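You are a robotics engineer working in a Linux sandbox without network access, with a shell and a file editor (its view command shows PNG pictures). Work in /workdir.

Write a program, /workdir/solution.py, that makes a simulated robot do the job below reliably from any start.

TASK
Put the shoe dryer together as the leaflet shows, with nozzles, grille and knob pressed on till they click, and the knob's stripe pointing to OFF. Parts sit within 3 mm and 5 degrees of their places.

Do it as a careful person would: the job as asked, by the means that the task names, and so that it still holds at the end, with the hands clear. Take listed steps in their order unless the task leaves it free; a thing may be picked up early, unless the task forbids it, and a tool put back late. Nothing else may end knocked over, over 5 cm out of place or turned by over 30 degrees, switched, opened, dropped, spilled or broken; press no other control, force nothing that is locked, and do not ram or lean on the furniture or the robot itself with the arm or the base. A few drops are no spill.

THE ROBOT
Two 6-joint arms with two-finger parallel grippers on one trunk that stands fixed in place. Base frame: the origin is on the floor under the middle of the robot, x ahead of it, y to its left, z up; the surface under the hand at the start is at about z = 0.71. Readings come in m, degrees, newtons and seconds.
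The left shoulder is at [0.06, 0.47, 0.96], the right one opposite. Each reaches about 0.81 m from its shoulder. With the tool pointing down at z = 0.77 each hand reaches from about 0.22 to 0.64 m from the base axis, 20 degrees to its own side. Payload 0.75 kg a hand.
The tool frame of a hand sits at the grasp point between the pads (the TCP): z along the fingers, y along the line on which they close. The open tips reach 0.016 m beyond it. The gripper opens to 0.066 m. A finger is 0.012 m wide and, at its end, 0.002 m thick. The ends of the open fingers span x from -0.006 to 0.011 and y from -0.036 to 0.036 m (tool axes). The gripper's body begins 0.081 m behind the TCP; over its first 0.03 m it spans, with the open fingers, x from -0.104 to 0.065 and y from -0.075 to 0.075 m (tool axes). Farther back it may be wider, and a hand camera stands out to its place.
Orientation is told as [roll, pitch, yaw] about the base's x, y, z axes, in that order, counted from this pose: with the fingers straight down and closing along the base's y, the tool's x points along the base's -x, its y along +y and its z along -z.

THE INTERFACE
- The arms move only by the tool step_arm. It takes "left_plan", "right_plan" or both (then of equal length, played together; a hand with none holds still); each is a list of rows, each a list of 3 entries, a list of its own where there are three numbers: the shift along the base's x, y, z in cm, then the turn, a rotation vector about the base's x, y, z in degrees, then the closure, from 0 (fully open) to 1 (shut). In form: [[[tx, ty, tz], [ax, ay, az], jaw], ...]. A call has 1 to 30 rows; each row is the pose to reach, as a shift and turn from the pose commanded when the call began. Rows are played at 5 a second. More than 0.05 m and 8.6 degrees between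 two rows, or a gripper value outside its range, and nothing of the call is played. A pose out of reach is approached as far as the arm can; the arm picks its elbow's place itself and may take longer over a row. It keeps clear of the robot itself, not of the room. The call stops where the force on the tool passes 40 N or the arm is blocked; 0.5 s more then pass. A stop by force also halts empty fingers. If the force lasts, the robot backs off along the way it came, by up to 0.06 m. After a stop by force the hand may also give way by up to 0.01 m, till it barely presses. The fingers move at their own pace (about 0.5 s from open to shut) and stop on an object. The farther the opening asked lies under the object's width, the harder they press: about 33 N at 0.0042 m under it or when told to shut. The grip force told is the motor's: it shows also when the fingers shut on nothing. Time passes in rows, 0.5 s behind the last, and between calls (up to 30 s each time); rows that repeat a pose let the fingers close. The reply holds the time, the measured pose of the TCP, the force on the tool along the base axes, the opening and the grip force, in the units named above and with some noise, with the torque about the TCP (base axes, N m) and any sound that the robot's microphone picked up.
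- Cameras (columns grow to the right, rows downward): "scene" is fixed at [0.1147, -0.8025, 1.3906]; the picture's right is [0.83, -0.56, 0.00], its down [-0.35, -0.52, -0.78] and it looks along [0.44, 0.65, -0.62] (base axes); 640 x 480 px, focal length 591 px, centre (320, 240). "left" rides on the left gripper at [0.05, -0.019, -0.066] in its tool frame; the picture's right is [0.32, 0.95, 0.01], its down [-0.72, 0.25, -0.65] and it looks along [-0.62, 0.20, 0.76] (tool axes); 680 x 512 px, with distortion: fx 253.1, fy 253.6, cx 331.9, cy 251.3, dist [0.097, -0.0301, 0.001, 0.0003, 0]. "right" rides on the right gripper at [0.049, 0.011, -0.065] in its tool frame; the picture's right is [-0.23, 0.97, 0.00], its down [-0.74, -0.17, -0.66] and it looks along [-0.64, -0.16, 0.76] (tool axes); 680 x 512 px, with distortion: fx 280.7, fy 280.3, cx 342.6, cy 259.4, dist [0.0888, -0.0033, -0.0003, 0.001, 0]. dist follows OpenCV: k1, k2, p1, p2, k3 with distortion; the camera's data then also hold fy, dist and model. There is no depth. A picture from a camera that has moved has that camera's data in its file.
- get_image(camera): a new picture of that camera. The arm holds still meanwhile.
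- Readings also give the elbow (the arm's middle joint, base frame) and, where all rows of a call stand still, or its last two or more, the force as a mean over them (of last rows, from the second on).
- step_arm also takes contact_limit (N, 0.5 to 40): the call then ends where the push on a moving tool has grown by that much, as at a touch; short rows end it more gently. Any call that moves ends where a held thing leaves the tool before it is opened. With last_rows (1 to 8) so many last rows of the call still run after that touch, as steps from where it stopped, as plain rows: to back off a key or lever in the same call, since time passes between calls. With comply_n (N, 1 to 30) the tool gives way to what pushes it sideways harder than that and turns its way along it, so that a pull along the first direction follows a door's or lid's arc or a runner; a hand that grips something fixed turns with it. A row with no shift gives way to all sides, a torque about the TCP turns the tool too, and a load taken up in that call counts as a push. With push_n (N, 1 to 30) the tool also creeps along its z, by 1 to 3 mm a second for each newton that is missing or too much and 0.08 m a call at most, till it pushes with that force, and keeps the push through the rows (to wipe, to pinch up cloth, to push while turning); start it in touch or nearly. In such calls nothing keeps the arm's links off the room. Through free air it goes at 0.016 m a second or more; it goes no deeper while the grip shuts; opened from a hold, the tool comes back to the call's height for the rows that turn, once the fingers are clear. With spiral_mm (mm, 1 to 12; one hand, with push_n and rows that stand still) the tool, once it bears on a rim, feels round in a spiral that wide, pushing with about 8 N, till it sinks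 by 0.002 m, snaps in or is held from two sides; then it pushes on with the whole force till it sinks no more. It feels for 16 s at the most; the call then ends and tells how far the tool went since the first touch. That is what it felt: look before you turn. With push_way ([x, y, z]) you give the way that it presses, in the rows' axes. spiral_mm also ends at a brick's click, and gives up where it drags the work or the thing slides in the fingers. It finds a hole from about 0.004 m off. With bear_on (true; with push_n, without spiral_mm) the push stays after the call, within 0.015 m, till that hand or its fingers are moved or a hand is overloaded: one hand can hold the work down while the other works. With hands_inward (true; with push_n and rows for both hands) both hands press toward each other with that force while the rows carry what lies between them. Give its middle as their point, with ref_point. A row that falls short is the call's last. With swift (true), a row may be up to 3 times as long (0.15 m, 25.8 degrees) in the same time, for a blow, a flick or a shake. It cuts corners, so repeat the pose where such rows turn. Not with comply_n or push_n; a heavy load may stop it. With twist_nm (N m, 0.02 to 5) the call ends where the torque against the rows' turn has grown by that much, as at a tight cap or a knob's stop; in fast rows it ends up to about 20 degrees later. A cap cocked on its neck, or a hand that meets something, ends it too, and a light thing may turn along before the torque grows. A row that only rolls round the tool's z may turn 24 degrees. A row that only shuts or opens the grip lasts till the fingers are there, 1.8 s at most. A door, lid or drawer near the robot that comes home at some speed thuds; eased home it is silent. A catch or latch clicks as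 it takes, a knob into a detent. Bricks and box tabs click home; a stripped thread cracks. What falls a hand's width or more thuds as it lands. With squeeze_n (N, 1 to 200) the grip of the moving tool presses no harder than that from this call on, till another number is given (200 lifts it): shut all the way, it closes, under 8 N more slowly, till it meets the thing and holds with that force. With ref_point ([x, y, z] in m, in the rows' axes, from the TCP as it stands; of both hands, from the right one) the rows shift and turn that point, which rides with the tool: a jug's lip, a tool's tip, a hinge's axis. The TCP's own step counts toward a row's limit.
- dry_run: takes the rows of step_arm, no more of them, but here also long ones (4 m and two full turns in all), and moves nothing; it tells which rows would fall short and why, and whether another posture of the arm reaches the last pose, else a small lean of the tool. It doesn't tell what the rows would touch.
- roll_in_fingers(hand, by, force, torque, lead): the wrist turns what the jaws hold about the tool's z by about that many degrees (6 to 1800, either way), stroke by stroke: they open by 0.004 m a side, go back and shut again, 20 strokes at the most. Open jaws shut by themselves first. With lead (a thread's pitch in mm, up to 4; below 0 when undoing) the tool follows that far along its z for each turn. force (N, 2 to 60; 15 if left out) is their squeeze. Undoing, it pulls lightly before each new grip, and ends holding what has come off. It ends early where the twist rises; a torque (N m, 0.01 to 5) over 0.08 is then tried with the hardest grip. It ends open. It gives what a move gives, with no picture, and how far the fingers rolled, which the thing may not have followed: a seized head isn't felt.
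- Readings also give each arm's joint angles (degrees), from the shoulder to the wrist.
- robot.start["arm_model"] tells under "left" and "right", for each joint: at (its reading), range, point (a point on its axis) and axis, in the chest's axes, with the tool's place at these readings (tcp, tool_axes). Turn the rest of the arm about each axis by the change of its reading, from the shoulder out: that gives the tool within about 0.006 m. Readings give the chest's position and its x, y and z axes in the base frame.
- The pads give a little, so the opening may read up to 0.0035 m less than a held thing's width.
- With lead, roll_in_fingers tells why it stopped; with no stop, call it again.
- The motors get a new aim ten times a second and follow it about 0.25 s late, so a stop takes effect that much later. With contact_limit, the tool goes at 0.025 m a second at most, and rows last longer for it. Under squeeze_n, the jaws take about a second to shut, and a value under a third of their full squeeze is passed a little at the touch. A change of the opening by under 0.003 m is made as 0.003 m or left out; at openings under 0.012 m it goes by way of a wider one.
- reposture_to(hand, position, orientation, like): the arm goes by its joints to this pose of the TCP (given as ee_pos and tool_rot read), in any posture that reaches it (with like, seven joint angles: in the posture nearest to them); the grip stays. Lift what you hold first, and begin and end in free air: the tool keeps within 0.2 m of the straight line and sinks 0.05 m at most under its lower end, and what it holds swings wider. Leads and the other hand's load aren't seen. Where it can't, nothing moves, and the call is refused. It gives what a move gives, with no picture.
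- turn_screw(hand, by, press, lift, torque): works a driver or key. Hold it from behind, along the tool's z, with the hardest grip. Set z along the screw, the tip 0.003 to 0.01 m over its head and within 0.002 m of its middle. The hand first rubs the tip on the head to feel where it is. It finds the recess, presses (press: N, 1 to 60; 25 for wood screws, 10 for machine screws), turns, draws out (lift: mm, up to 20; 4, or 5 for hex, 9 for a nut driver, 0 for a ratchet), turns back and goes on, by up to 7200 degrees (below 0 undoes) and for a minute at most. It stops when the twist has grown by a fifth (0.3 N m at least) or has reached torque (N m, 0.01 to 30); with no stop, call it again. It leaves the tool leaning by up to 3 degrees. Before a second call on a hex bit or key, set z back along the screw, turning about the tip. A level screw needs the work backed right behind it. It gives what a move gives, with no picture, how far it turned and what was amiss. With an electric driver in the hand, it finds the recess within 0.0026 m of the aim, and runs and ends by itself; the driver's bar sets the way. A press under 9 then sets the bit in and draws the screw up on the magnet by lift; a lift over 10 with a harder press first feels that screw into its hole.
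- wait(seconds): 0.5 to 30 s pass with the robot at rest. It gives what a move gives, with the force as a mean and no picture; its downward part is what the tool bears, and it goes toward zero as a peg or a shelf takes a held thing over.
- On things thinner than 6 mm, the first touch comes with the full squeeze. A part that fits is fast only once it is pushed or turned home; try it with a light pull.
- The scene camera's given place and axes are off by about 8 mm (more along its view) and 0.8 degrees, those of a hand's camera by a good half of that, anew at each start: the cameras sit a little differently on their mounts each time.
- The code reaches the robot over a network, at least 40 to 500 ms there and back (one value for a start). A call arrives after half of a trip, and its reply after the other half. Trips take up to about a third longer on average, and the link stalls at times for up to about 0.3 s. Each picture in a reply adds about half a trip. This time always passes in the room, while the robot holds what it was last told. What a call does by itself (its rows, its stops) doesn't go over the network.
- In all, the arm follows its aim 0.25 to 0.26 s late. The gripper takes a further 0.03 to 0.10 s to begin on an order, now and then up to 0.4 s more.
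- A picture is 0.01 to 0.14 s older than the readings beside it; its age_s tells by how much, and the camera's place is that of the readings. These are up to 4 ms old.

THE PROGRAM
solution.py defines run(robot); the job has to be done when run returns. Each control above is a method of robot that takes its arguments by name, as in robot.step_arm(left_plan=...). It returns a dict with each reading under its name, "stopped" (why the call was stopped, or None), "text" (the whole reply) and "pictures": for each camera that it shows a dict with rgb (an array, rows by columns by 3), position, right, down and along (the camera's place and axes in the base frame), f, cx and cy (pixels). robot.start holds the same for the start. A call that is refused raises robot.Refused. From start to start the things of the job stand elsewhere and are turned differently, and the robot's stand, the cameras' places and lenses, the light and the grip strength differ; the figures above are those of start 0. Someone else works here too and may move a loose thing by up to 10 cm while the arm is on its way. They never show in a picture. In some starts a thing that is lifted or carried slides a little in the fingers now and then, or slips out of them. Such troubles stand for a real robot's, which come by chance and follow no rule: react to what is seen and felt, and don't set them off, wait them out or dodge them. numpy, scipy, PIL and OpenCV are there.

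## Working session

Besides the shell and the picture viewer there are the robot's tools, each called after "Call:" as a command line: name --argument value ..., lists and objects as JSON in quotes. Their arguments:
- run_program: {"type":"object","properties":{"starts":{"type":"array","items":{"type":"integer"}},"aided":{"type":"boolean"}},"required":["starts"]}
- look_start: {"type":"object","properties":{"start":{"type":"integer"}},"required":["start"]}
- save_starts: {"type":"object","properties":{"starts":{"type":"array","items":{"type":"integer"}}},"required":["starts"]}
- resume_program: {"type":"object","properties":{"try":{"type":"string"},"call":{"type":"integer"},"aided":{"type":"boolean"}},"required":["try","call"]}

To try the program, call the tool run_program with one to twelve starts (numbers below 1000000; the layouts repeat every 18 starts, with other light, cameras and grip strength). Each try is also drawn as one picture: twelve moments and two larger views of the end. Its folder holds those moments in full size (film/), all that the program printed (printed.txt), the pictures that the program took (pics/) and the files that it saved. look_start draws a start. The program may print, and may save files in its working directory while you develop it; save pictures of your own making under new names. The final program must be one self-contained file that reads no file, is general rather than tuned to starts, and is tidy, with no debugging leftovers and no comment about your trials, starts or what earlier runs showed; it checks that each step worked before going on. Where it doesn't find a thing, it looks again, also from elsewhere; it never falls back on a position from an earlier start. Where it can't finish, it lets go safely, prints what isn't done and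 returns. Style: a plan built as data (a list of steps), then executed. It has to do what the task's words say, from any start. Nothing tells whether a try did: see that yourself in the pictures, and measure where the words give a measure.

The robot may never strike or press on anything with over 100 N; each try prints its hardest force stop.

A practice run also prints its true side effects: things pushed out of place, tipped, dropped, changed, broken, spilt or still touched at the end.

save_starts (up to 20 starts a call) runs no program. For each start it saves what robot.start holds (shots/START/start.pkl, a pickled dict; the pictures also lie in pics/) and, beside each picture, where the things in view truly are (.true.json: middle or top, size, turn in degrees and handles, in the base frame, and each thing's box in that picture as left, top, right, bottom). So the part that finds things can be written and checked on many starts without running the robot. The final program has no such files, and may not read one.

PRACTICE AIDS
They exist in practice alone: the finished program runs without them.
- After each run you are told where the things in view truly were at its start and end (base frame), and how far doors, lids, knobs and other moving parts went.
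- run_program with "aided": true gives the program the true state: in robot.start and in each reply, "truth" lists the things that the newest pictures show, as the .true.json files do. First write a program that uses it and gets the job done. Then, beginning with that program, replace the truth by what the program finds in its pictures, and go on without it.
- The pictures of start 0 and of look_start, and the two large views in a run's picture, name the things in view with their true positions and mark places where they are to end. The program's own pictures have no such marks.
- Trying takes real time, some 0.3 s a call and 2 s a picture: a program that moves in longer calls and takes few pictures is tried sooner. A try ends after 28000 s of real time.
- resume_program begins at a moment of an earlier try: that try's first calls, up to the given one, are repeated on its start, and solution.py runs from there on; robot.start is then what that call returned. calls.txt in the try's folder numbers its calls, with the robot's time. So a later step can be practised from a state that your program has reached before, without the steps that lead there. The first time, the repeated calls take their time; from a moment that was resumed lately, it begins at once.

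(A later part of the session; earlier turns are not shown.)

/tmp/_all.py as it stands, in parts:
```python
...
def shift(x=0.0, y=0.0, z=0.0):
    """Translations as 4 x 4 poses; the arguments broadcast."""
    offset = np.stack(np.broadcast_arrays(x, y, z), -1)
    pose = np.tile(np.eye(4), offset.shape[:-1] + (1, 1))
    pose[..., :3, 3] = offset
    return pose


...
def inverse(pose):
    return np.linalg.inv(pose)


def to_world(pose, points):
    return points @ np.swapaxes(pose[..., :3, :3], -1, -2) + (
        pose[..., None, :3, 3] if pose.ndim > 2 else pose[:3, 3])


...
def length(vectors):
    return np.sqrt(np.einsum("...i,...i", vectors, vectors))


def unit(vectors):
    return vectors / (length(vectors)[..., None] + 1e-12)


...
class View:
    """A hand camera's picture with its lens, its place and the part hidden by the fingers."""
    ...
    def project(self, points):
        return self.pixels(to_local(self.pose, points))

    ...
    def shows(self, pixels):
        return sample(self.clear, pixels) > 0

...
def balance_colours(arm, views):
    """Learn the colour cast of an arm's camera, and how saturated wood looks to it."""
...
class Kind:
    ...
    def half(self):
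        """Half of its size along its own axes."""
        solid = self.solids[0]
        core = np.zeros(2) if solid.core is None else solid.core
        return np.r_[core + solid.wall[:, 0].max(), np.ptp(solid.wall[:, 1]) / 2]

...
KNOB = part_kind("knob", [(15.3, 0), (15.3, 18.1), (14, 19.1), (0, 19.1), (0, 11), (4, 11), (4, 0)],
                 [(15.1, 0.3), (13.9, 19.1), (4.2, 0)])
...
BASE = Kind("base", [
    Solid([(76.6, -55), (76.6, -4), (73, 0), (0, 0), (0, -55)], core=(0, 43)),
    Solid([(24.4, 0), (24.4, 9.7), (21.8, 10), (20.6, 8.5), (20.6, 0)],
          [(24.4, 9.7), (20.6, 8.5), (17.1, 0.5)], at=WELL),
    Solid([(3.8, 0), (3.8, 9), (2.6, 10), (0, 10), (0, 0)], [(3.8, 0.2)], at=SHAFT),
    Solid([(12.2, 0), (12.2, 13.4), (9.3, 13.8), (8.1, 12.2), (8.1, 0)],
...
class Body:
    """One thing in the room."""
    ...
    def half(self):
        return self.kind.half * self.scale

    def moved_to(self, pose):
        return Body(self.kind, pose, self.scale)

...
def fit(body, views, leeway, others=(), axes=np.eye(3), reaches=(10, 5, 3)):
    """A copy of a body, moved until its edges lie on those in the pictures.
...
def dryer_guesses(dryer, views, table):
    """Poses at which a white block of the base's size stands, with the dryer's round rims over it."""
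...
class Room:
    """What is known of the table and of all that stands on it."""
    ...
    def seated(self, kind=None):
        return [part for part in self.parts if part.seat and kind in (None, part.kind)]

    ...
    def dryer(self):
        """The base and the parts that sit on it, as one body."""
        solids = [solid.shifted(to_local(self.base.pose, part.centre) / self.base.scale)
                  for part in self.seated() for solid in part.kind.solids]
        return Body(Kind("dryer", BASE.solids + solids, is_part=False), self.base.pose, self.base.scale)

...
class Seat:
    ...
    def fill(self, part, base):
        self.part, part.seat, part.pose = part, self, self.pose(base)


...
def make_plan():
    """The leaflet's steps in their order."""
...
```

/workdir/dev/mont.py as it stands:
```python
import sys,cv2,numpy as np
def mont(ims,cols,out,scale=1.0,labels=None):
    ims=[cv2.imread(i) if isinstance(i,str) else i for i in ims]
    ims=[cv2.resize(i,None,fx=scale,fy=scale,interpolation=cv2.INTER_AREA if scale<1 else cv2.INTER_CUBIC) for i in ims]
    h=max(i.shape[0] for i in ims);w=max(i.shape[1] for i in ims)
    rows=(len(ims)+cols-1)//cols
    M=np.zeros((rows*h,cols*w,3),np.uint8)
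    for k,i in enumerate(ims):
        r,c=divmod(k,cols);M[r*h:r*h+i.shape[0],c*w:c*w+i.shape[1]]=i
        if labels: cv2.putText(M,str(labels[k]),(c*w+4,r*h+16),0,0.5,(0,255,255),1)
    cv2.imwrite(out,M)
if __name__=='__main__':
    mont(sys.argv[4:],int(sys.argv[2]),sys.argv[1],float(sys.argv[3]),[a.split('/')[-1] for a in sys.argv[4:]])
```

View /tmp/a.png

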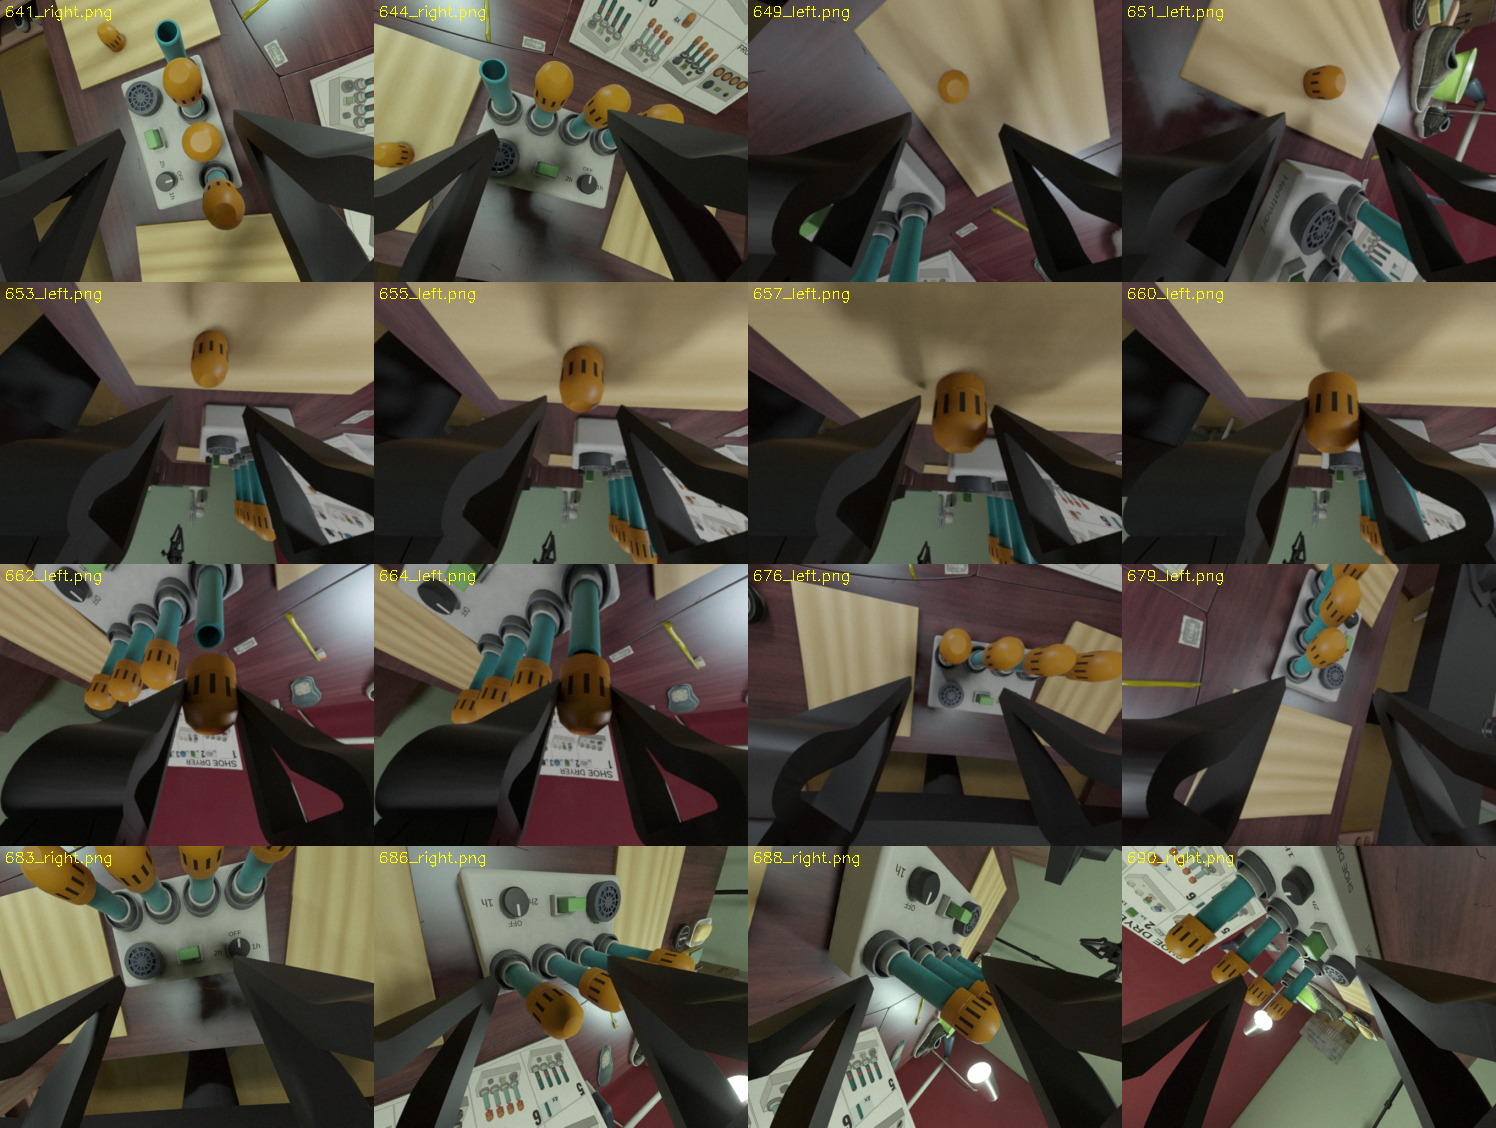

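```bash
cd /workdir; sed -n '/^class View/,/^class Calibration/p' solution.py | head -90; sed -n '/^def fit/,/^def /p' solution.py | head -70; sed -n '/^def find_dryer/,/^def /p' solution.py; cat dev/lib.py | head -70; cat dev/q.sh
```

```text
class View:
    """A hand camera's picture with its lens, its place and the part hidden by the fingers."""

    def __init__(self, arm, picture):
        self.arm, self.q, self.width, self.rgb = arm, arm.q, arm.width, picture["rgb"]
        self.focal = np.array([picture["f"], picture.get("fy", picture["f"])])
        self.centre = np.array([picture["cx"], picture["cy"]]) - 0.5
        self.distortion = np.array(picture.get("dist", np.zeros(5)), float)
        told = shift(*picture["position"])
        axes = np.array([picture["right"], picture["down"], picture["along"]])
        told[:3, :3] = Rotation.from_matrix(axes.T).as_matrix()
        self.bracket = inverse(arm.tool_at(self.q, as_read=True)) @ told
        self.locate()

    def locate(self):
        """Place the picture by its arm's present calibration."""
        self.tool = self.arm.tool_at(self.q)
        self.pose = self.tool @ self.bracket @ self.arm.mount
        self.eye = self.pose[:3, 3]
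        hidden = np.zeros(self.rgb.shape[:2], "u1")
        for side, pair in itertools.product((-1, 1), zip(FINGER, FINGER[1:])):
            corners = np.array([[x, side * (self.width / 2 + y), row[0]]
                                for row in np.linspace(*pair, 8) for x in row[1:3] for y in row[3:]])
            local = to_local(self.pose, to_world(self.tool, corners))
            local[:, 2] = np.maximum(local[:, 2], 3 * MM)
            cv2.fillConvexPoly(hidden, cv2.convexHull(self.pixels(local).astype("i4")), 1)
        hidden[[0, -1]] = hidden[:, [0, -1]] = 1
        self.clear = 1 - cv2.dilate(hidden, np.ones((11, 11), "u1"))

    def pixels(self, local):
        x, y = (local[..., k] / np.maximum(local[..., 2], 1e-5) for k in (0, 1))
        k1, k2, p1, p2, k3 = self.distortion
        r2 = np.minimum(x * x + y * y, 3.2)
        gain = 1 + r2 * (k1 + r2 * (k2 + r2 * k3)) + 2 * np.clip(p1 * y + p2 * x, -0.1, 0.1)
        return np.stack([x * gain + p2 * r2, y * gain + p1 * r2], -1) * self.focal + self.centre

    def project(self, points):
        return self.pixels(to_local(self.pose, points))

    def rays(self, pixels):
        """Unit directions of pixels in the camera's axes."""
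        lens = np.array([[self.focal[0], 0, self.centre[0]], [0, self.focal[1], self.centre[1]], [0, 0, 1]])
        flat = cv2.undistortPointsIter(np.asarray(pixels, float).reshape(-1, 1, 2), lens,
                                       self.distortion, None, None, (3, 50, 1e-7))[:, 0]
        return unit(np.c_[flat, np.ones(len(flat))])

    def shows(self, pixels):
        return sample(self.clear, pixels) > 0

    def from_above(self, ground):
        """The picture laid on a level grid, and how well each cell is seen (0 to 1)."""
        coarse, size = ground[2::5, 2::5], ground.shape[1::-1]
        source = cv2.resize(self.project(coarse).astype("f4"), size)
        sight = self.eye - coarse
        worth = np.clip((0.6 - length(sight)) / 0.3, 0, 1) * np.clip(3 * unit(sight)[..., 2] - 0.9, 0, 1)
        clear = cv2.remap(self.clear, source, None, cv2.INTER_NEAREST)
        return cv2.remap(self.rgb, source, None, cv2.INTER_CUBIC), cv2.resize(worth.astype("f4"), size) * clear

    def likeness(self, colours, tint):
        """How much colours of this picture look like a tint: its hue and least saturation."""
        hue, saturation = hue_and_saturation(colours / self.arm.white)
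        if tint is None:
            return np.clip(2 - 2 * saturation / self.arm.wood, 0, 1)
        least = tint[1] or 1.45 * self.arm.wood
        return (np.clip(0.5 + 2 * (saturation / least - 1), 0, 1)
                * np.clip(3.2 - np.abs(wrapped(hue - tint[0])) / (10 * DEG), 0, 1))


def hue_and_saturation(colours):
    red, green, blue = np.moveaxis(np.log(colours + 10), -1, 0)
    u, v = (red - green) / 2 ** 0.5, (red + green - 2 * blue) / 6 ** 0.5
    return np.arctan2(v, u), np.hypot(u, v)


def balance_colours(arm, views):
    """Learn the colour cast of an arm's camera, and how saturated wood looks to it."""
    colours = np.vstack([cv2.resize(view.rgb, None, fx=1 / 8, fy=1 / 8, interpolation=cv2.INTER_AREA)
                         .reshape(-1, 3) for view in views if view.arm is arm]).astype("f4")
    bright = colours[(colours.min(1) > 0.6 * np.percentile(colours.min(1), 99)) & (colours.max(1) < 250)]
    bright /= bright.mean(1, keepdims=True)
    for reach in (0.25, 0.15, 0.1, 0.06, 0.06):
        arm.white = bright[length(bright - arm.white) < reach].mean(0)
    hue, saturation = hue_and_saturation(colours[colours[:, 0] > 110] / arm.white)
    woody = saturation[(np.abs(hue - 66 * DEG) < 12 * DEG) & (saturation > 0.15)]
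    if len(woody):
        arm.wood = float(np.clip(np.median(woody), 0.22, 0.45))


def ground_grid(corner, size, step, height):
    """Points of a level rectangle; x runs along the rows and y along the columns."""
def fit(body, views, leeway, others=(), axes=np.eye(3), reaches=(10, 5, 3)):
    """A copy of a body, moved until its edges lie on those in the pictures.

    `leeway` tells how far it may be off: along the axes (mm), about them (degrees) and in size (%)."""
    others = [other for other in others if other is not body]
    body = body.moved_to(body.pose)
    prior = np.diag(1 / (np.array(leeway) * ([MM] * 3 + [DEG] * 3 + [0.01]) + 1e-6) ** 2)
    total = np.zeros(7)
    for reach in reaches:
        if body.kind is KNOB and reach < 6:
            body.pose = stripe_pose(body, views)
        points, gains, scans, offsets, strengths = zip(*(edge_evidence(body, v, others, reach) for v in views))
        firsts = np.cumsum([0, *map(len, points)])
        scans = np.concatenate([scan + first for scan, first in zip(scans, firsts)])
        points, gains, offsets, strengths = map(np.concatenate, (points, gains, offsets, strengths))
        levers = points - body.centre
        slopes = np.c_[gains @ axes, np.cross(levers, gains) @ axes, (gains * levers).sum(1)]
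        change = np.zeros(7)
        for blur in np.geomspace(0.5 * reach, max(0.7, 0.15 * reach), 10):
            pull = strengths * np.exp(-0.5 * ((offsets - (slopes @ change)[scans]) / blur) ** 2)
            found = np.bincount(scans, pull, len(points))
            weight = 0.3 / (found + 0.25) / max(1, blur)
            change = np.linalg.solve((slopes.T * weight * found) @ slopes + prior,
                                     slopes.T @ (weight * np.bincount(scans, pull * offsets, len(points)))
                                     - prior @ total)
        total += change
        body.pose = (shift(*body.centre) @ nudge(np.r_[axes @ change[:3], axes @ change[3:6]])
                     @ shift(*-body.centre) @ body.pose)
        body.scale *= 1 + change[6]
    if body.kind is KNOB:
        body.pose = body.pose @ turn("z", stripe_slant(body, views))
    body.shown, body.match = len(points), np.minimum(found, 1).sum() / (len(points) + 8)
    return body


def best_fit(body, poses, views, leeway, others=(), **manner):
def find_dryer(dryer, views, table, leeway):
    """The dryer, fitted to the place where the pictures show it best."""
    return max((fit(dryer.moved_to(guess), best_views(views, guess[:3, 3], 10, 0.05) or views, leeway,
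                    reaches=(14, 9, 5, 3)) for guess in dryer_guesses(dryer, views, table)),
               key=lambda trial: trial.match)


def stances(kind):
import glob,sys,pickle,time
exec(compile(''.join(open(f).read() for f in sorted(glob.glob('/workdir/src/*.py'))),'/tmp/_all.py','exec'))
open('/tmp/_all.py','w').write(''.join(open(f).read() for f in sorted(glob.glob('/workdir/src/*.py'))))
sys.path.insert(0,'/workdir/dev')
from mont import mont
np.set_printoptions(precision=2,suppress=True,linewidth=200,floatmode='fixed',sign=' ')
class FakeRobot:
    def __init__(s,start): s.start=start
import os,json
def records(run):
    out=[]
    with open(f'/workdir/runs/{run}/rec.pkl','rb') as f:
        while True:
            try: out.append(pickle.load(f))
            except Exception: break
    files=[f for f in sorted(glob.glob(f'/workdir/runs/{run}/pics/*.png'),key=lambda f:int(os.path.basename(f).split('_')[0])) if not os.path.basename(f).startswith('000')]
    k=0
    for name,kw,r in out:
        if name=='get_image' and k<len(files): r['file']=files[k];k+=1
    return out
def picture(kw,r):
    p=dict(r['pictures'][kw['camera']]);p['rgb']=np.ascontiguousarray(cv2.imread(r['file'])[...,::-1]);return p
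def layout_run(n): return ('008' if n<6 else '009')+f'_start{n}'
def dataset(n):
    run=layout_run(n) if isinstance(n,int) else n
    R=records(run);arms={h:Arm(FakeRobot(R[0][2]),h) for h in('left','right')}
    f=f'/workdir/runs/{run}/errors.npy'
    if os.path.exists(f):
        for a,e in zip(arms.values(),np.load(f)): a.correct(e)
    V=[];truth={}
    for name,kw,r in R:
        for t in r.get('truth') or []:
            if not any(k[0]==t['name'] and np.linalg.norm(np.subtract(k[1],t['centre']))<.015 for k in truth): truth[t['name'],tuple(t['centre'])]=t
        if 'time_s' in r:
            for a in arms.values(): a.read(r)
        if name=='get_image': V.append(View(arms[kw['camera']],picture(kw,r)))
    return list(arms.values()),V,list(truth.values())
def commands(R):
    """yield (index, side, arm, aims per row, reply) for step_arm calls"""
    arms={h:Arm(FakeRobot(R[0][2]),h) for h in('left','right')};cmd={}
    for i,(name,kw,r) in enumerate(R):
        if not isinstance(r,dict): continue
        if name=='reposture_to':
            T=shift(*kw['position']);T[:3,:3]=Rotation.from_euler('xyz',kw['orientation'],True).as_matrix();cmd[kw['hand']]=T@turn('y',np.pi);arms[kw['hand']].read(r)
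        if name=='step_arm':
            h='left' if 'left_plan' in kw else 'right';a=arms[h];Ts=[]
            if h not in cmd: continue
            for s,t,j in kw[h+'_plan']:
                T=cmd[h].copy();T[:3,3]+=np.array(s)/100;T[:3,:3]=Rotation.from_rotvec(t,True).as_matrix()@T[:3,:3];Ts.append(T)
            cmd[h]=T;a.before=a.q;a.read(r)
            yield i,h,a,a.joints_for(np.array(Ts),True),r
def zoom(v,P,half,n=300,pts=None,gamma=.75):
    P=np.array(P,float);z=unit(P-v.eye);x=unit(np.cross(z,[0.001,0,1]));y=np.cross(z,x)
    a,b=np.meshgrid(*[np.linspace(-half,half,n)]*2)
    im=cv2.remap(v.rgb[...,::-1].copy(),v.project(P+a[...,None]*x+b[...,None]*y).astype('f4'),None,cv2.INTER_CUBIC)
    im=(255*(im/255)**gamma).astype('u1')
    if pts is not None and len(pts):
        d=pts-v.eye;d=d/(d@z)[:,None]*length(P-v.eye)
        for u,w in zip((d@x/half+1)/2*(n-1),(d@y/half+1)/2*(n-1)):
            if abs(u)<1e4 and abs(w)<1e4: cv2.circle(im,(int(u*8),int(w*8)),6,(0,0,255),-1,cv2.LINE_AA,3)
    return im
def nearest(V,P,k,r=.02):
    P=np.array(P);o=P+np.r_[np.eye(3),-np.eye(3)]*r
    return sorted([v for v in V if v.shows(v.project(o)).all()],key=lambda v:length(v.eye-P))[:k]
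def trace(*a): pass
KN={k.name:k for k in(CARTRIDGE,FILTER,KNOB,GRILLE,CUP,PIPE,NOZZLE,BASE)}
def load_room(n):
    run=layout_run(n);R=records(run);arms=[Arm(FakeRobot(R[0][2]),h) for h in('left','right')]
    E,Bs,boards,flat,clutter,cl=pickle.load(open(f'/workdir/runs/{run}/room.pkl','rb'))
    for a,e in zip(arms,E): a.correct(e)
#!/bin/bash
# run python from stdin with the dev lib
cd /workdir; (echo "from lib import *"; cat) > dev/_q$$.py; python dev/_q$$.py "$@"; rm dev/_q$$.py
```

```bash
cd /workdir && sed -n '/^def dryer_guesses/,/^def /p' solution.py; sed -n '/^class Room/,/^class \|^def /p' solution.py | head -70; sed -n '/^class Run/,$p' dev/lib.py | head -50; sed -n '/^def make_plan/,/^def /p' solution.py; sed -n '/^def stripe_slant/,/^def /p' solution.py; nproc
```

```text
def dryer_guesses(dryer, views, table):
    """Poses at which a white block of the base's size stands, with the dryer's round rims over it."""
    def whiteness(view, plan):
        glare = np.percentile(view.rgb[::8, ::8, 1], 97)
        return view.likeness(plan, None) * np.clip(3 * plan[..., 1] / glare - 1.2, 0, 1)

    step, headings = 3 * MM, np.arange(-135, 225, 3) * DEG
    deck = ground_grid(*WORK_AREA, step, table + DECK_HEIGHT * dryer.scale)
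    white = overlay(views, deck - 5 * MM * UP, whiteness)
    heat = np.array([bar_filter(white, dryer.half[:2] / step, 8, heading) for heading in headings])
    rounds = [solid for solid in dryer.kind.solids if solid.core is None and len(solid.rims) > 1]
    for solid in rounds:
        (radius, height), at = solid.rims[1] * dryer.scale, solid.at * dryer.scale
        rings = ring_filter(overlay(views, deck + UP * (at[2] + height), edge_directions), radius / step)
        for layer, offset in zip(heat, turn("z", headings)[:, :2, :3] @ at):
            layer += 2 / len(rounds) * np.roll(rings, -np.round(offset / step).astype(int), (0, 1))
    return [shift(*deck[x, y]) @ turn("z", headings[k]) for k, x, y in peaks(heat, 11, 4, -1)]


def find_dryer(dryer, views, table, leeway):
class Room:
    """What is known of the table and of all that stands on it."""

    CELL = 3 * MM

    def __init__(self, base):
        self.base, self.parts = base, []
        self.table = base.centre[2] - DECK_HEIGHT * base.scale
        self.ground = ground_grid(*WORK_AREA, self.CELL, self.table + BOARD)
        self.boards = self.flat = np.ones(self.ground.shape[:2], "u1")
        self.clutter = KDTree(np.zeros((0, 3)))
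        self.gone = []          # parts as they were thought to lie before they were found anew
        self.snags = []         # tool poses at which the present job has gone wrong

    @property
    def bodies(self):
        return [self.base, *self.parts]

    def besides(self, *bodies):
        return [body for body in self.bodies if body not in bodies]

    def known(self):
        """The bodies that pictures should show; the hands keep clear of the lost ones' places as well."""
        return [body for body in self.bodies if not body.lost]

    def loose(self, kind=None):
        return [part for part in self.parts if not part.seat and not part.lost and kind in (None, part.kind)]

    def lost(self, kind=None):
        return [part for part in self.parts if part.lost and kind in (None, part.kind)]

    def seated(self, kind=None):
        return [part for part in self.parts if part.seat and kind in (None, part.kind)]

    def missing(self, kind):
        return KIT[kind] - len(self.loose(kind) + self.seated(kind))

    def doubts_about(self, found):
        """How often a part of this kind has been missed in this place."""
        return max((old.doubts for old in self.gone + self.lost()
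                    if old.kind is found.kind and length(old.centre - found.centre) < 5 * MM), default=0)

    def note(self, found):
        """Enter a part that a search has found, in place of the nearest lost one of its kind."""
        lost = self.lost(found.kind)
        if lost:
            old = min(lost, key=lambda part: length(part.centre - found.centre))
            # A pipe's ends look alike; its top lies toward where it has fallen.
            top = old.pose[:3, 2] + old.pose[2, 2] * unit((found.centre - old.centre) * [1, 1, 0])
            if found.kind is PIPE and found.pose[:3, 2] @ top < 0:
                found.pose = found.pose @ turn("x", np.pi)
            self.parts.remove(old)
            self.gone.append(old)
        self.parts.append(found)

    def dryer(self):
        """The base and the parts that sit on it, as one body."""
        solids = [solid.shifted(to_local(self.base.pose, part.centre) / self.base.scale)
                  for part in self.seated() for solid in part.kind.solids]
        return Body(Kind("dryer", BASE.solids + solids, is_part=False), self.base.pose, self.base.scale)

    def move_dryer(self, pose):
        move = pose @ inverse(self.base.pose)
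        for body in [self.base, *self.seated()]:
            body.pose = move @ body.pose

    def chart(self, views, cloud):
        """Map the boards, the places flat enough to set a part down, and the other things."""
        def woodiness(view, plan):
            hue, saturation = hue_and_saturation(plan / view.arm.white)
class Run:
    """views by call number, with the run's own calibration"""
    def __init__(s,run):
        s.R=records(run);s.K=kept(run);s.arms={h:Arm(FakeRobot(s.R[0][2]),h) for h in('left','right')}
        E,Bs=[k for k in s.K if k[1]=='room'][0][2][:2]
        for a,e in zip(s.arms.values(),E): a.correct(e)
        s.bodies=[Body(KN[k],p,sc) for k,p,sc in Bs];s.base=s.bodies[0]
        s.pics=[i for i,(n,kw,r) in enumerate(s.R) if n=='get_image']
        V=[s.view(i) for i in s.pics[:26]]
        for a in s.arms.values(): balance_colours(a,V)
    def view(s,i):
        j=i
        while not(isinstance(s.R[j][2],dict) and 'time_s' in s.R[j][2]): j-=1
        n,kw,r=s.R[i];a=s.arms[kw['camera']];a.read(s.R[j][2]);v=View(a,picture(kw,r));v.call=i;return v
    def views(s,a,b): return [s.view(i) for i in s.pics if a<=i<=b]
def inhand(r,c):
    a=[k[2] for k in r.K if k[0]==c and k[1]=='inhand'][0];v=r.view(c);return v,Body(KN[a[0]],v.tool@a[1],a[2])
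def make_plan():
    """The leaflet's steps in their order."""
    return [
        Step("find the base and the parts", Fitter.survey),
        Step("look again for parts that were not seen", Fitter.seek_parts),
        Step("scent cartridge into its slot", Fitter.mount, [Seat(CARTRIDGE, SLOT, 0.3, 13.5, force=22, tight=True)]),
        Step("air filter into its well", Fitter.mount, [Seat(FILTER, WELL, 0, 10, short=4)]),
        Step("knob onto its shaft", Fitter.mount, [Seat(KNOB, SHAFT, 0.4, 8.5, tight=True, clicks=True)]),
        Step("knob's stripe to OFF", Fitter.turn_off),
        Step("grille over the filter", Fitter.mount, [Seat(GRILLE, WELL, 0.1, 10, clicks=True)]),
        Step("drip cups round the sockets", Fitter.mount, [Seat(CUP, at, 0.5, 28.3) for at in SOCKETS]),
        Step("air pipes into the sockets", Fitter.mount, [Seat(PIPE, at, 0.6, 28) for at in SOCKETS]),
        Step("nozzles onto the pipes", Fitter.mount,
             [Seat(NOZZLE, at, 102.4, 13, tight=True, clicks=True) for at in SOCKETS]),
        Step("look the dryer over", Fitter.check_dryer),
    ]


def attempt(robot, action, *arguments):
def stripe_slant(knob, views):
    """By what small angle the stripe's middle line still runs off the knob's x axis."""
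    x, y = np.mgrid[3:12.1:0.5, -4.5:4.51:0.1]
    grid = to_world(knob.pose, (np.stack([x, y, 0 * x], -1) * MM + STRIPE.at * UP) * knob.scale)
    total, weight = 0.0, 1 / (6 * DEG) ** 2
    for view in views:
        pixels = view.project(grid)
        level = sample(view.rgb, pixels).mean(-1)
        low, high = np.percentile(level, (35, 88), axis=1, keepdims=True)
        if to_local(knob.pose, view.eye)[2] > 0.03 and view.shows(pixels).all() and (high - low).min() > 12:
            bright = np.clip(2 * (level - low) / (high - low) - 0.5, 0, 1)
            line, scatter = np.polyfit(x[:, 0], (bright * y).sum(1) / bright.sum(1), 1, full=True)[:2]
            doubt = (4 * DEG * length(view.eye - knob.centre)) ** 2 + 0.02 * scatter[0]
            total, weight = total + line[0] / doubt, weight + 1 / doubt
    return total / weight


# ---------------------------------------------------------------- finding things

WORK_AREA = ((0.16, -0.68), (0.6, 1.32))     # corner and size
RESTING = [9, 9, 6, 15, 15, 25, 0]           # the leeway for fitting a part that lies about


def best_views(views, point, count, size=0.02):
2
```

```bash
cd /workdir && cat > dev/t_knob_final.py <<'E'
from lib import *
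class A:
    q=None;width=.066;mount=np.eye(4);white=np.ones(3);wood=.3
    def tool_at(s,q,as_read=False): return s.T
BR={'left':([.05,-.019,-.066],[[.32,.95,.01],[-.72,.25,-.65],[-.62,.2,.76]]),'right':([.049,.011,-.065],[[-.23,.97,0],[-.74,-.17,-.66],[-.64,-.16,.76]])}
def pose(p,ax):
    T=shift(*p);T[:3,:3]=Rotation.from_matrix(np.array(ax).T).as_matrix();return T
def load(f):
    p=json.load(open(f[:-3]+'json'));p['rgb']=np.ascontiguousarray(cv2.imread(f)[...,::-1])
    a=A();a.T=pose(p['position'],[p['right'],p['down'],p['along']])@inverse(pose(*BR['left' if 'left' in f else 'right']))
    v=View(a,p);v.file=os.path.basename(f)
    try: balance_colours(a,[v])
    except Exception: pass
    if not np.isfinite(a.white).all(): a.white=np.ones(3)
    return v
for s in sys.argv[1:]:
    F=sorted(glob.glob(f'/workdir/runs/025_start{s}/pics/*.png'),key=lambda f:int(os.path.basename(f).split('_')[0]))[-4:]
    V=[load(f) for f in F]
    def build(T,sc):
        room=Room(Body(BASE,T,sc))
        for st in make_plan():
            for q in st.seats: p=Body(q.kind,np.eye(4),sc);q.fill(p,room.base);room.parts.append(p)
        return room
    room=build(shift(.48,0,.766),1.)
    G=dryer_guesses(room.dryer(),V,.711)
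    res=[]
    for v in V:
        T=[fit(room.dryer().moved_to(shift(*o)@g),[v],[20,20,20,4,4,6,0],reaches=(24,14,9,5,3)) for g in G[:2]+dryer_guesses(room.dryer(),[v],.711)[:2] for o in([0,0,0],[.012,0,0],[-.012,0,0],[0,.012,0],[0,-.012,0])]
        d=max(T,key=lambda t:t.match);r=build(d.pose,d.scale);knob=r.seated(KNOB)[0]
        if v.shows(v.project(knob.centre+np.r_[np.eye(3),-np.eye(3)]*.016)).all() and d.match>.4:
            k=fit(knob,[v],[.7,.7,0,0,0,0,0]);rel=inverse(knob.pose)@k.pose
            res.append((length(v.eye-knob.centre)/unit(v.eye-knob.centre)[2]**2,v,knob,d.match,np.degrees(np.arctan2(rel[1,0],rel[0,0])),k.match))
    res.sort(key=lambda x:x[0]);print(s,[(x[1].file,round(x[3],2),round(x[4],1)) for x in res],flush=True)
    ims=[]
    for _,v,knob,*_ in res[:2]:
        a,b=np.mgrid[.04:-.04:250j,.04:-.04:250j]
        top,deck=[cv2.remap(v.rgb,v.project(to_world(knob.pose,np.stack([a,b,0*a+h*knob.half[2]],-1))).astype('f4'),None,cv2.INTER_CUBIC) for h in(1,-1)]
        im=np.where((np.hypot(a,b)<knob.half[0])[...,None],top,deck)[...,::-1].copy()
        im[125,::6]=im[::6,125]=(0,0,255);cv2.putText(im,s,(5,20),0,.6,(255,0,0),2);ims.append(im)
    ims+=[np.zeros((250,250,3),'u1')]*(2-len(ims));cv2.imwrite(f'/tmp/knob_{s}.png',np.hstack(ims))
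E
cd dev; export OMP_NUM_THREADS=1 OPENBLAS_NUM_THREADS=1; (python t_knob_final.py 140 141 142 143 144 145 > /tmp/k1.txt 2>&1 &  python t_knob_final.py 146 147 148 149 150 151 > /tmp/k2.txt 2>&1; wait); cat /tmp/k1.txt /tmp/k2.txt | sed 's/np.float64//g'; python mont.py /tmp/a.png 3 1 /tmp/knob_1[45]?.png
```

```text
140 [('686_right.png', (0.67), (-0.1)), ('690_right.png', (0.62), (0.2))]
141 [('845_right.png', (0.58), (-0.3)), ('849_right.png', (0.65), (0.1)), ('851_right.png', (0.65), (-1.4))]
142 [('876_right.png', (0.68), (0.3)), ('872_right.png', (0.64), (-0.3)), ('878_right.png', (0.66), (0.6))]
143 [('763_right.png', (0.68), (-0.2)), ('767_right.png', (0.71), (-2.0)), ('770_right.png', (0.76), (0.1))]
144 [('703_right.png', (0.73), (0.1)), ('701_right.png', (0.67), (1.3)), ('705_right.png', (0.79), (0.5))]
145 [('710_left.png', (0.67), (1.4)), ('703_left.png', (0.73), (0.3)), ('706_left.png', (0.7), (1.0)), ('708_left.png', (0.76), (-1.4))]
146 [('784_right.png', (0.72), (0.8)), ('782_right.png', (0.64), (-0.2)), ('789_right.png', (0.44), (4.0))]
147 [('695_right.png', (0.6), (0.6)), ('697_right.png', (0.7), (0.7)), ('703_right.png', (0.71), (0.7))]
148 [('818_right.png', (0.67), (-0.5)), ('820_right.png', (0.73), (-0.8)), ('825_right.png', (0.74), (-3.4))]
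149 [('889_right.png', (0.66), (-0.8))]
150 [('822_right.png', (0.74), (0.4)), ('816_right.png', (0.65), (-0.4))]
151 [('696_right.png', (0.59), (0.9)), ('698_right.png', (0.64), (0.2)), ('700_right.png', (0.64), (0.3))]
```

View /tmp/a.png

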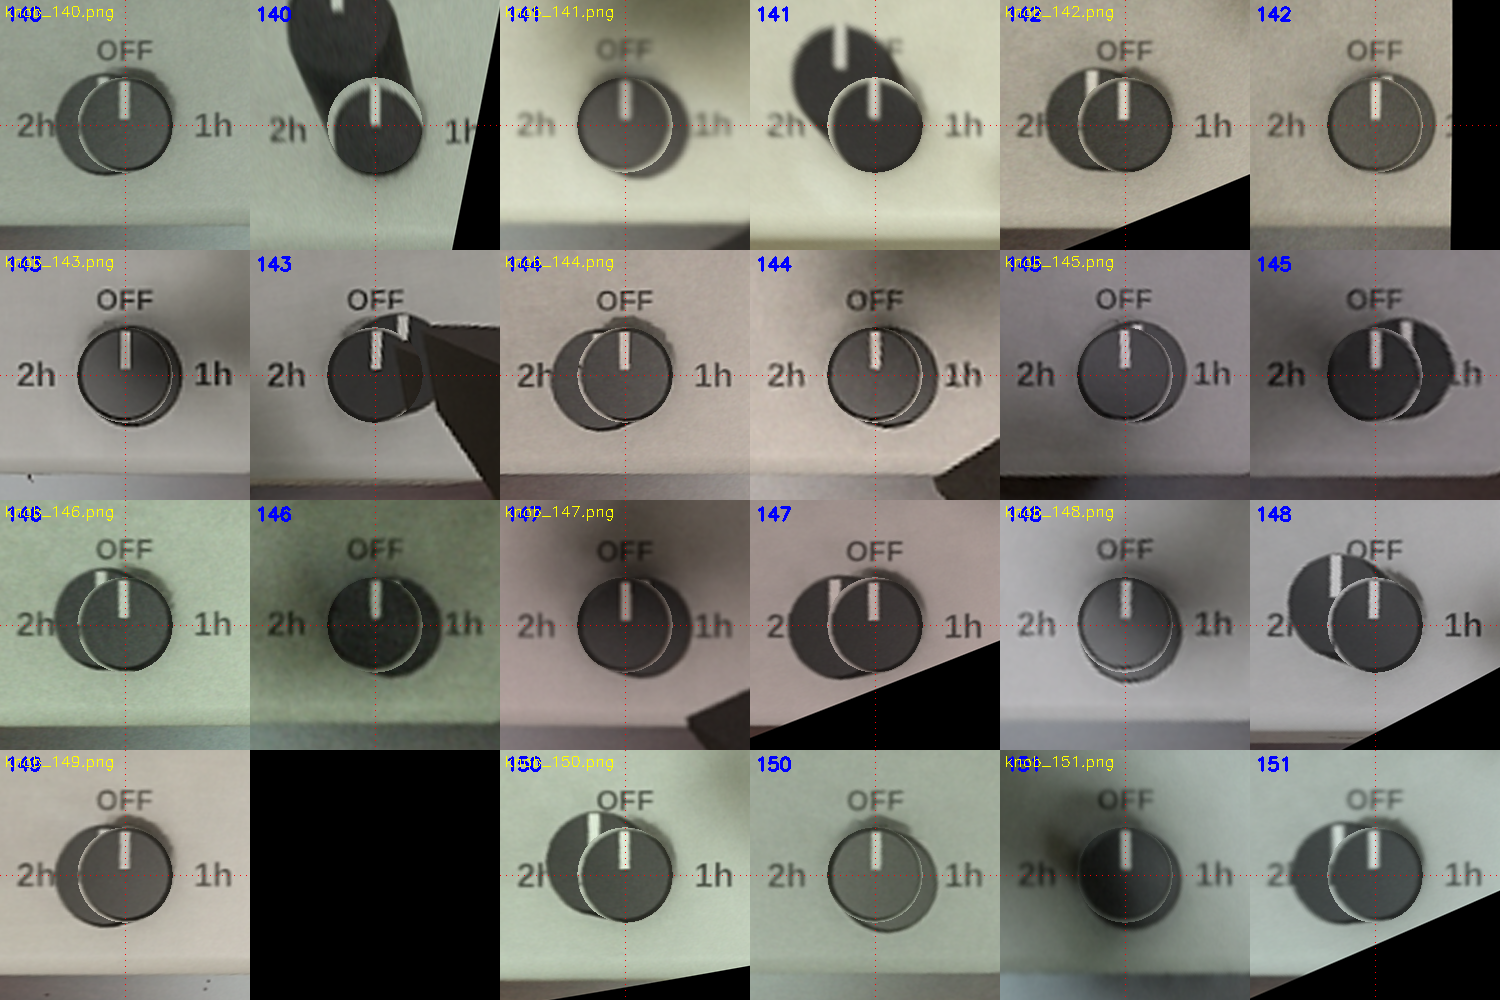

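```bash
cd /workdir; python dev/mont.py /tmp/a.png 4 0.6 $(ls runs/025_start149/pics/*.png | tail -4) $(ls runs/025_start144/pics/*.png | tail -4); python dev/mont.py /tmp/b.png 2 1.2 $(ls runs/025_start148/film/*.png | sed -n '1p;$p'); tail -n 5 runs/025_start*/printed.txt; md5sum solution.py runs/025_start*/solution.py | cut -c1-32 | sort | uniq -c
```

```text
==> runs/025_start140/printed.txt <==
The shoe dryer is assembled.

==> runs/025_start141/printed.txt <==
Setback: the knob is no longer where it was
The shoe dryer is assembled.

==> runs/025_start142/printed.txt <==
Setback: the filter is no longer where it was
The shoe dryer is assembled.

==> runs/025_start143/printed.txt <==
Setback: the cartridge can't be set down as it is held
The shoe dryer is assembled.

==> runs/025_start144/printed.txt <==
The shoe dryer is assembled.

==> runs/025_start145/printed.txt <==
The shoe dryer is assembled.

==> runs/025_start146/printed.txt <==
The shoe dryer is assembled.

==> runs/025_start147/printed.txt <==
The shoe dryer is assembled.

==> runs/025_start148/printed.txt <==
Setback: the drip cup is no longer where it was
The shoe dryer is assembled.

==> runs/025_start149/printed.txt <==
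Setback: the pictures of the base don't agree
The shoe dryer is assembled.

==> runs/025_start150/printed.txt <==
The shoe dryer is assembled.

==> runs/025_start151/printed.txt <==
The shoe dryer is assembled.
     13 63b812a2e43922ea38fbb5595ba39be0
```

View /tmp/a.png

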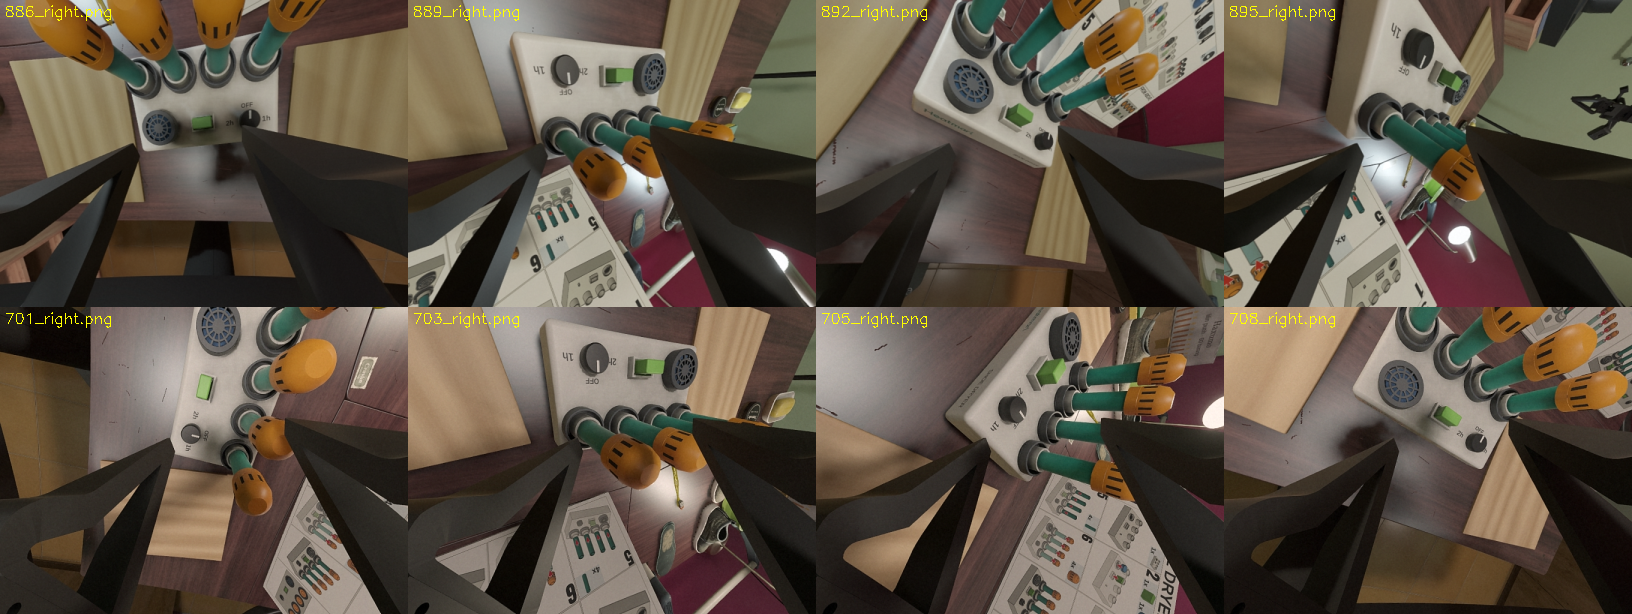

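View /tmp/b.png

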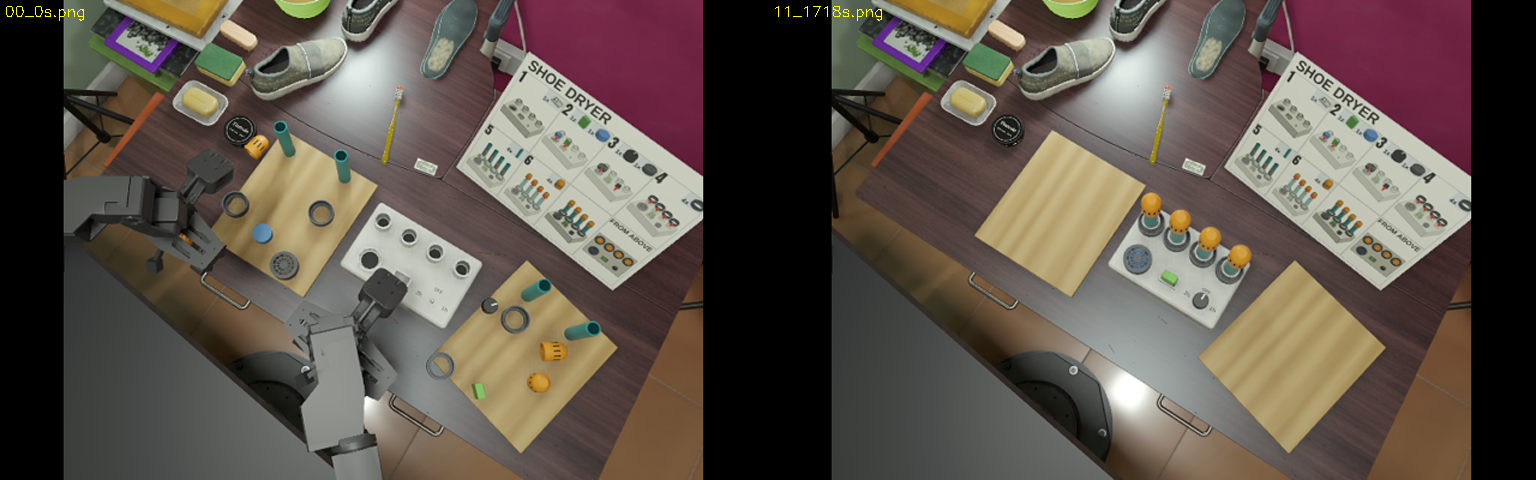

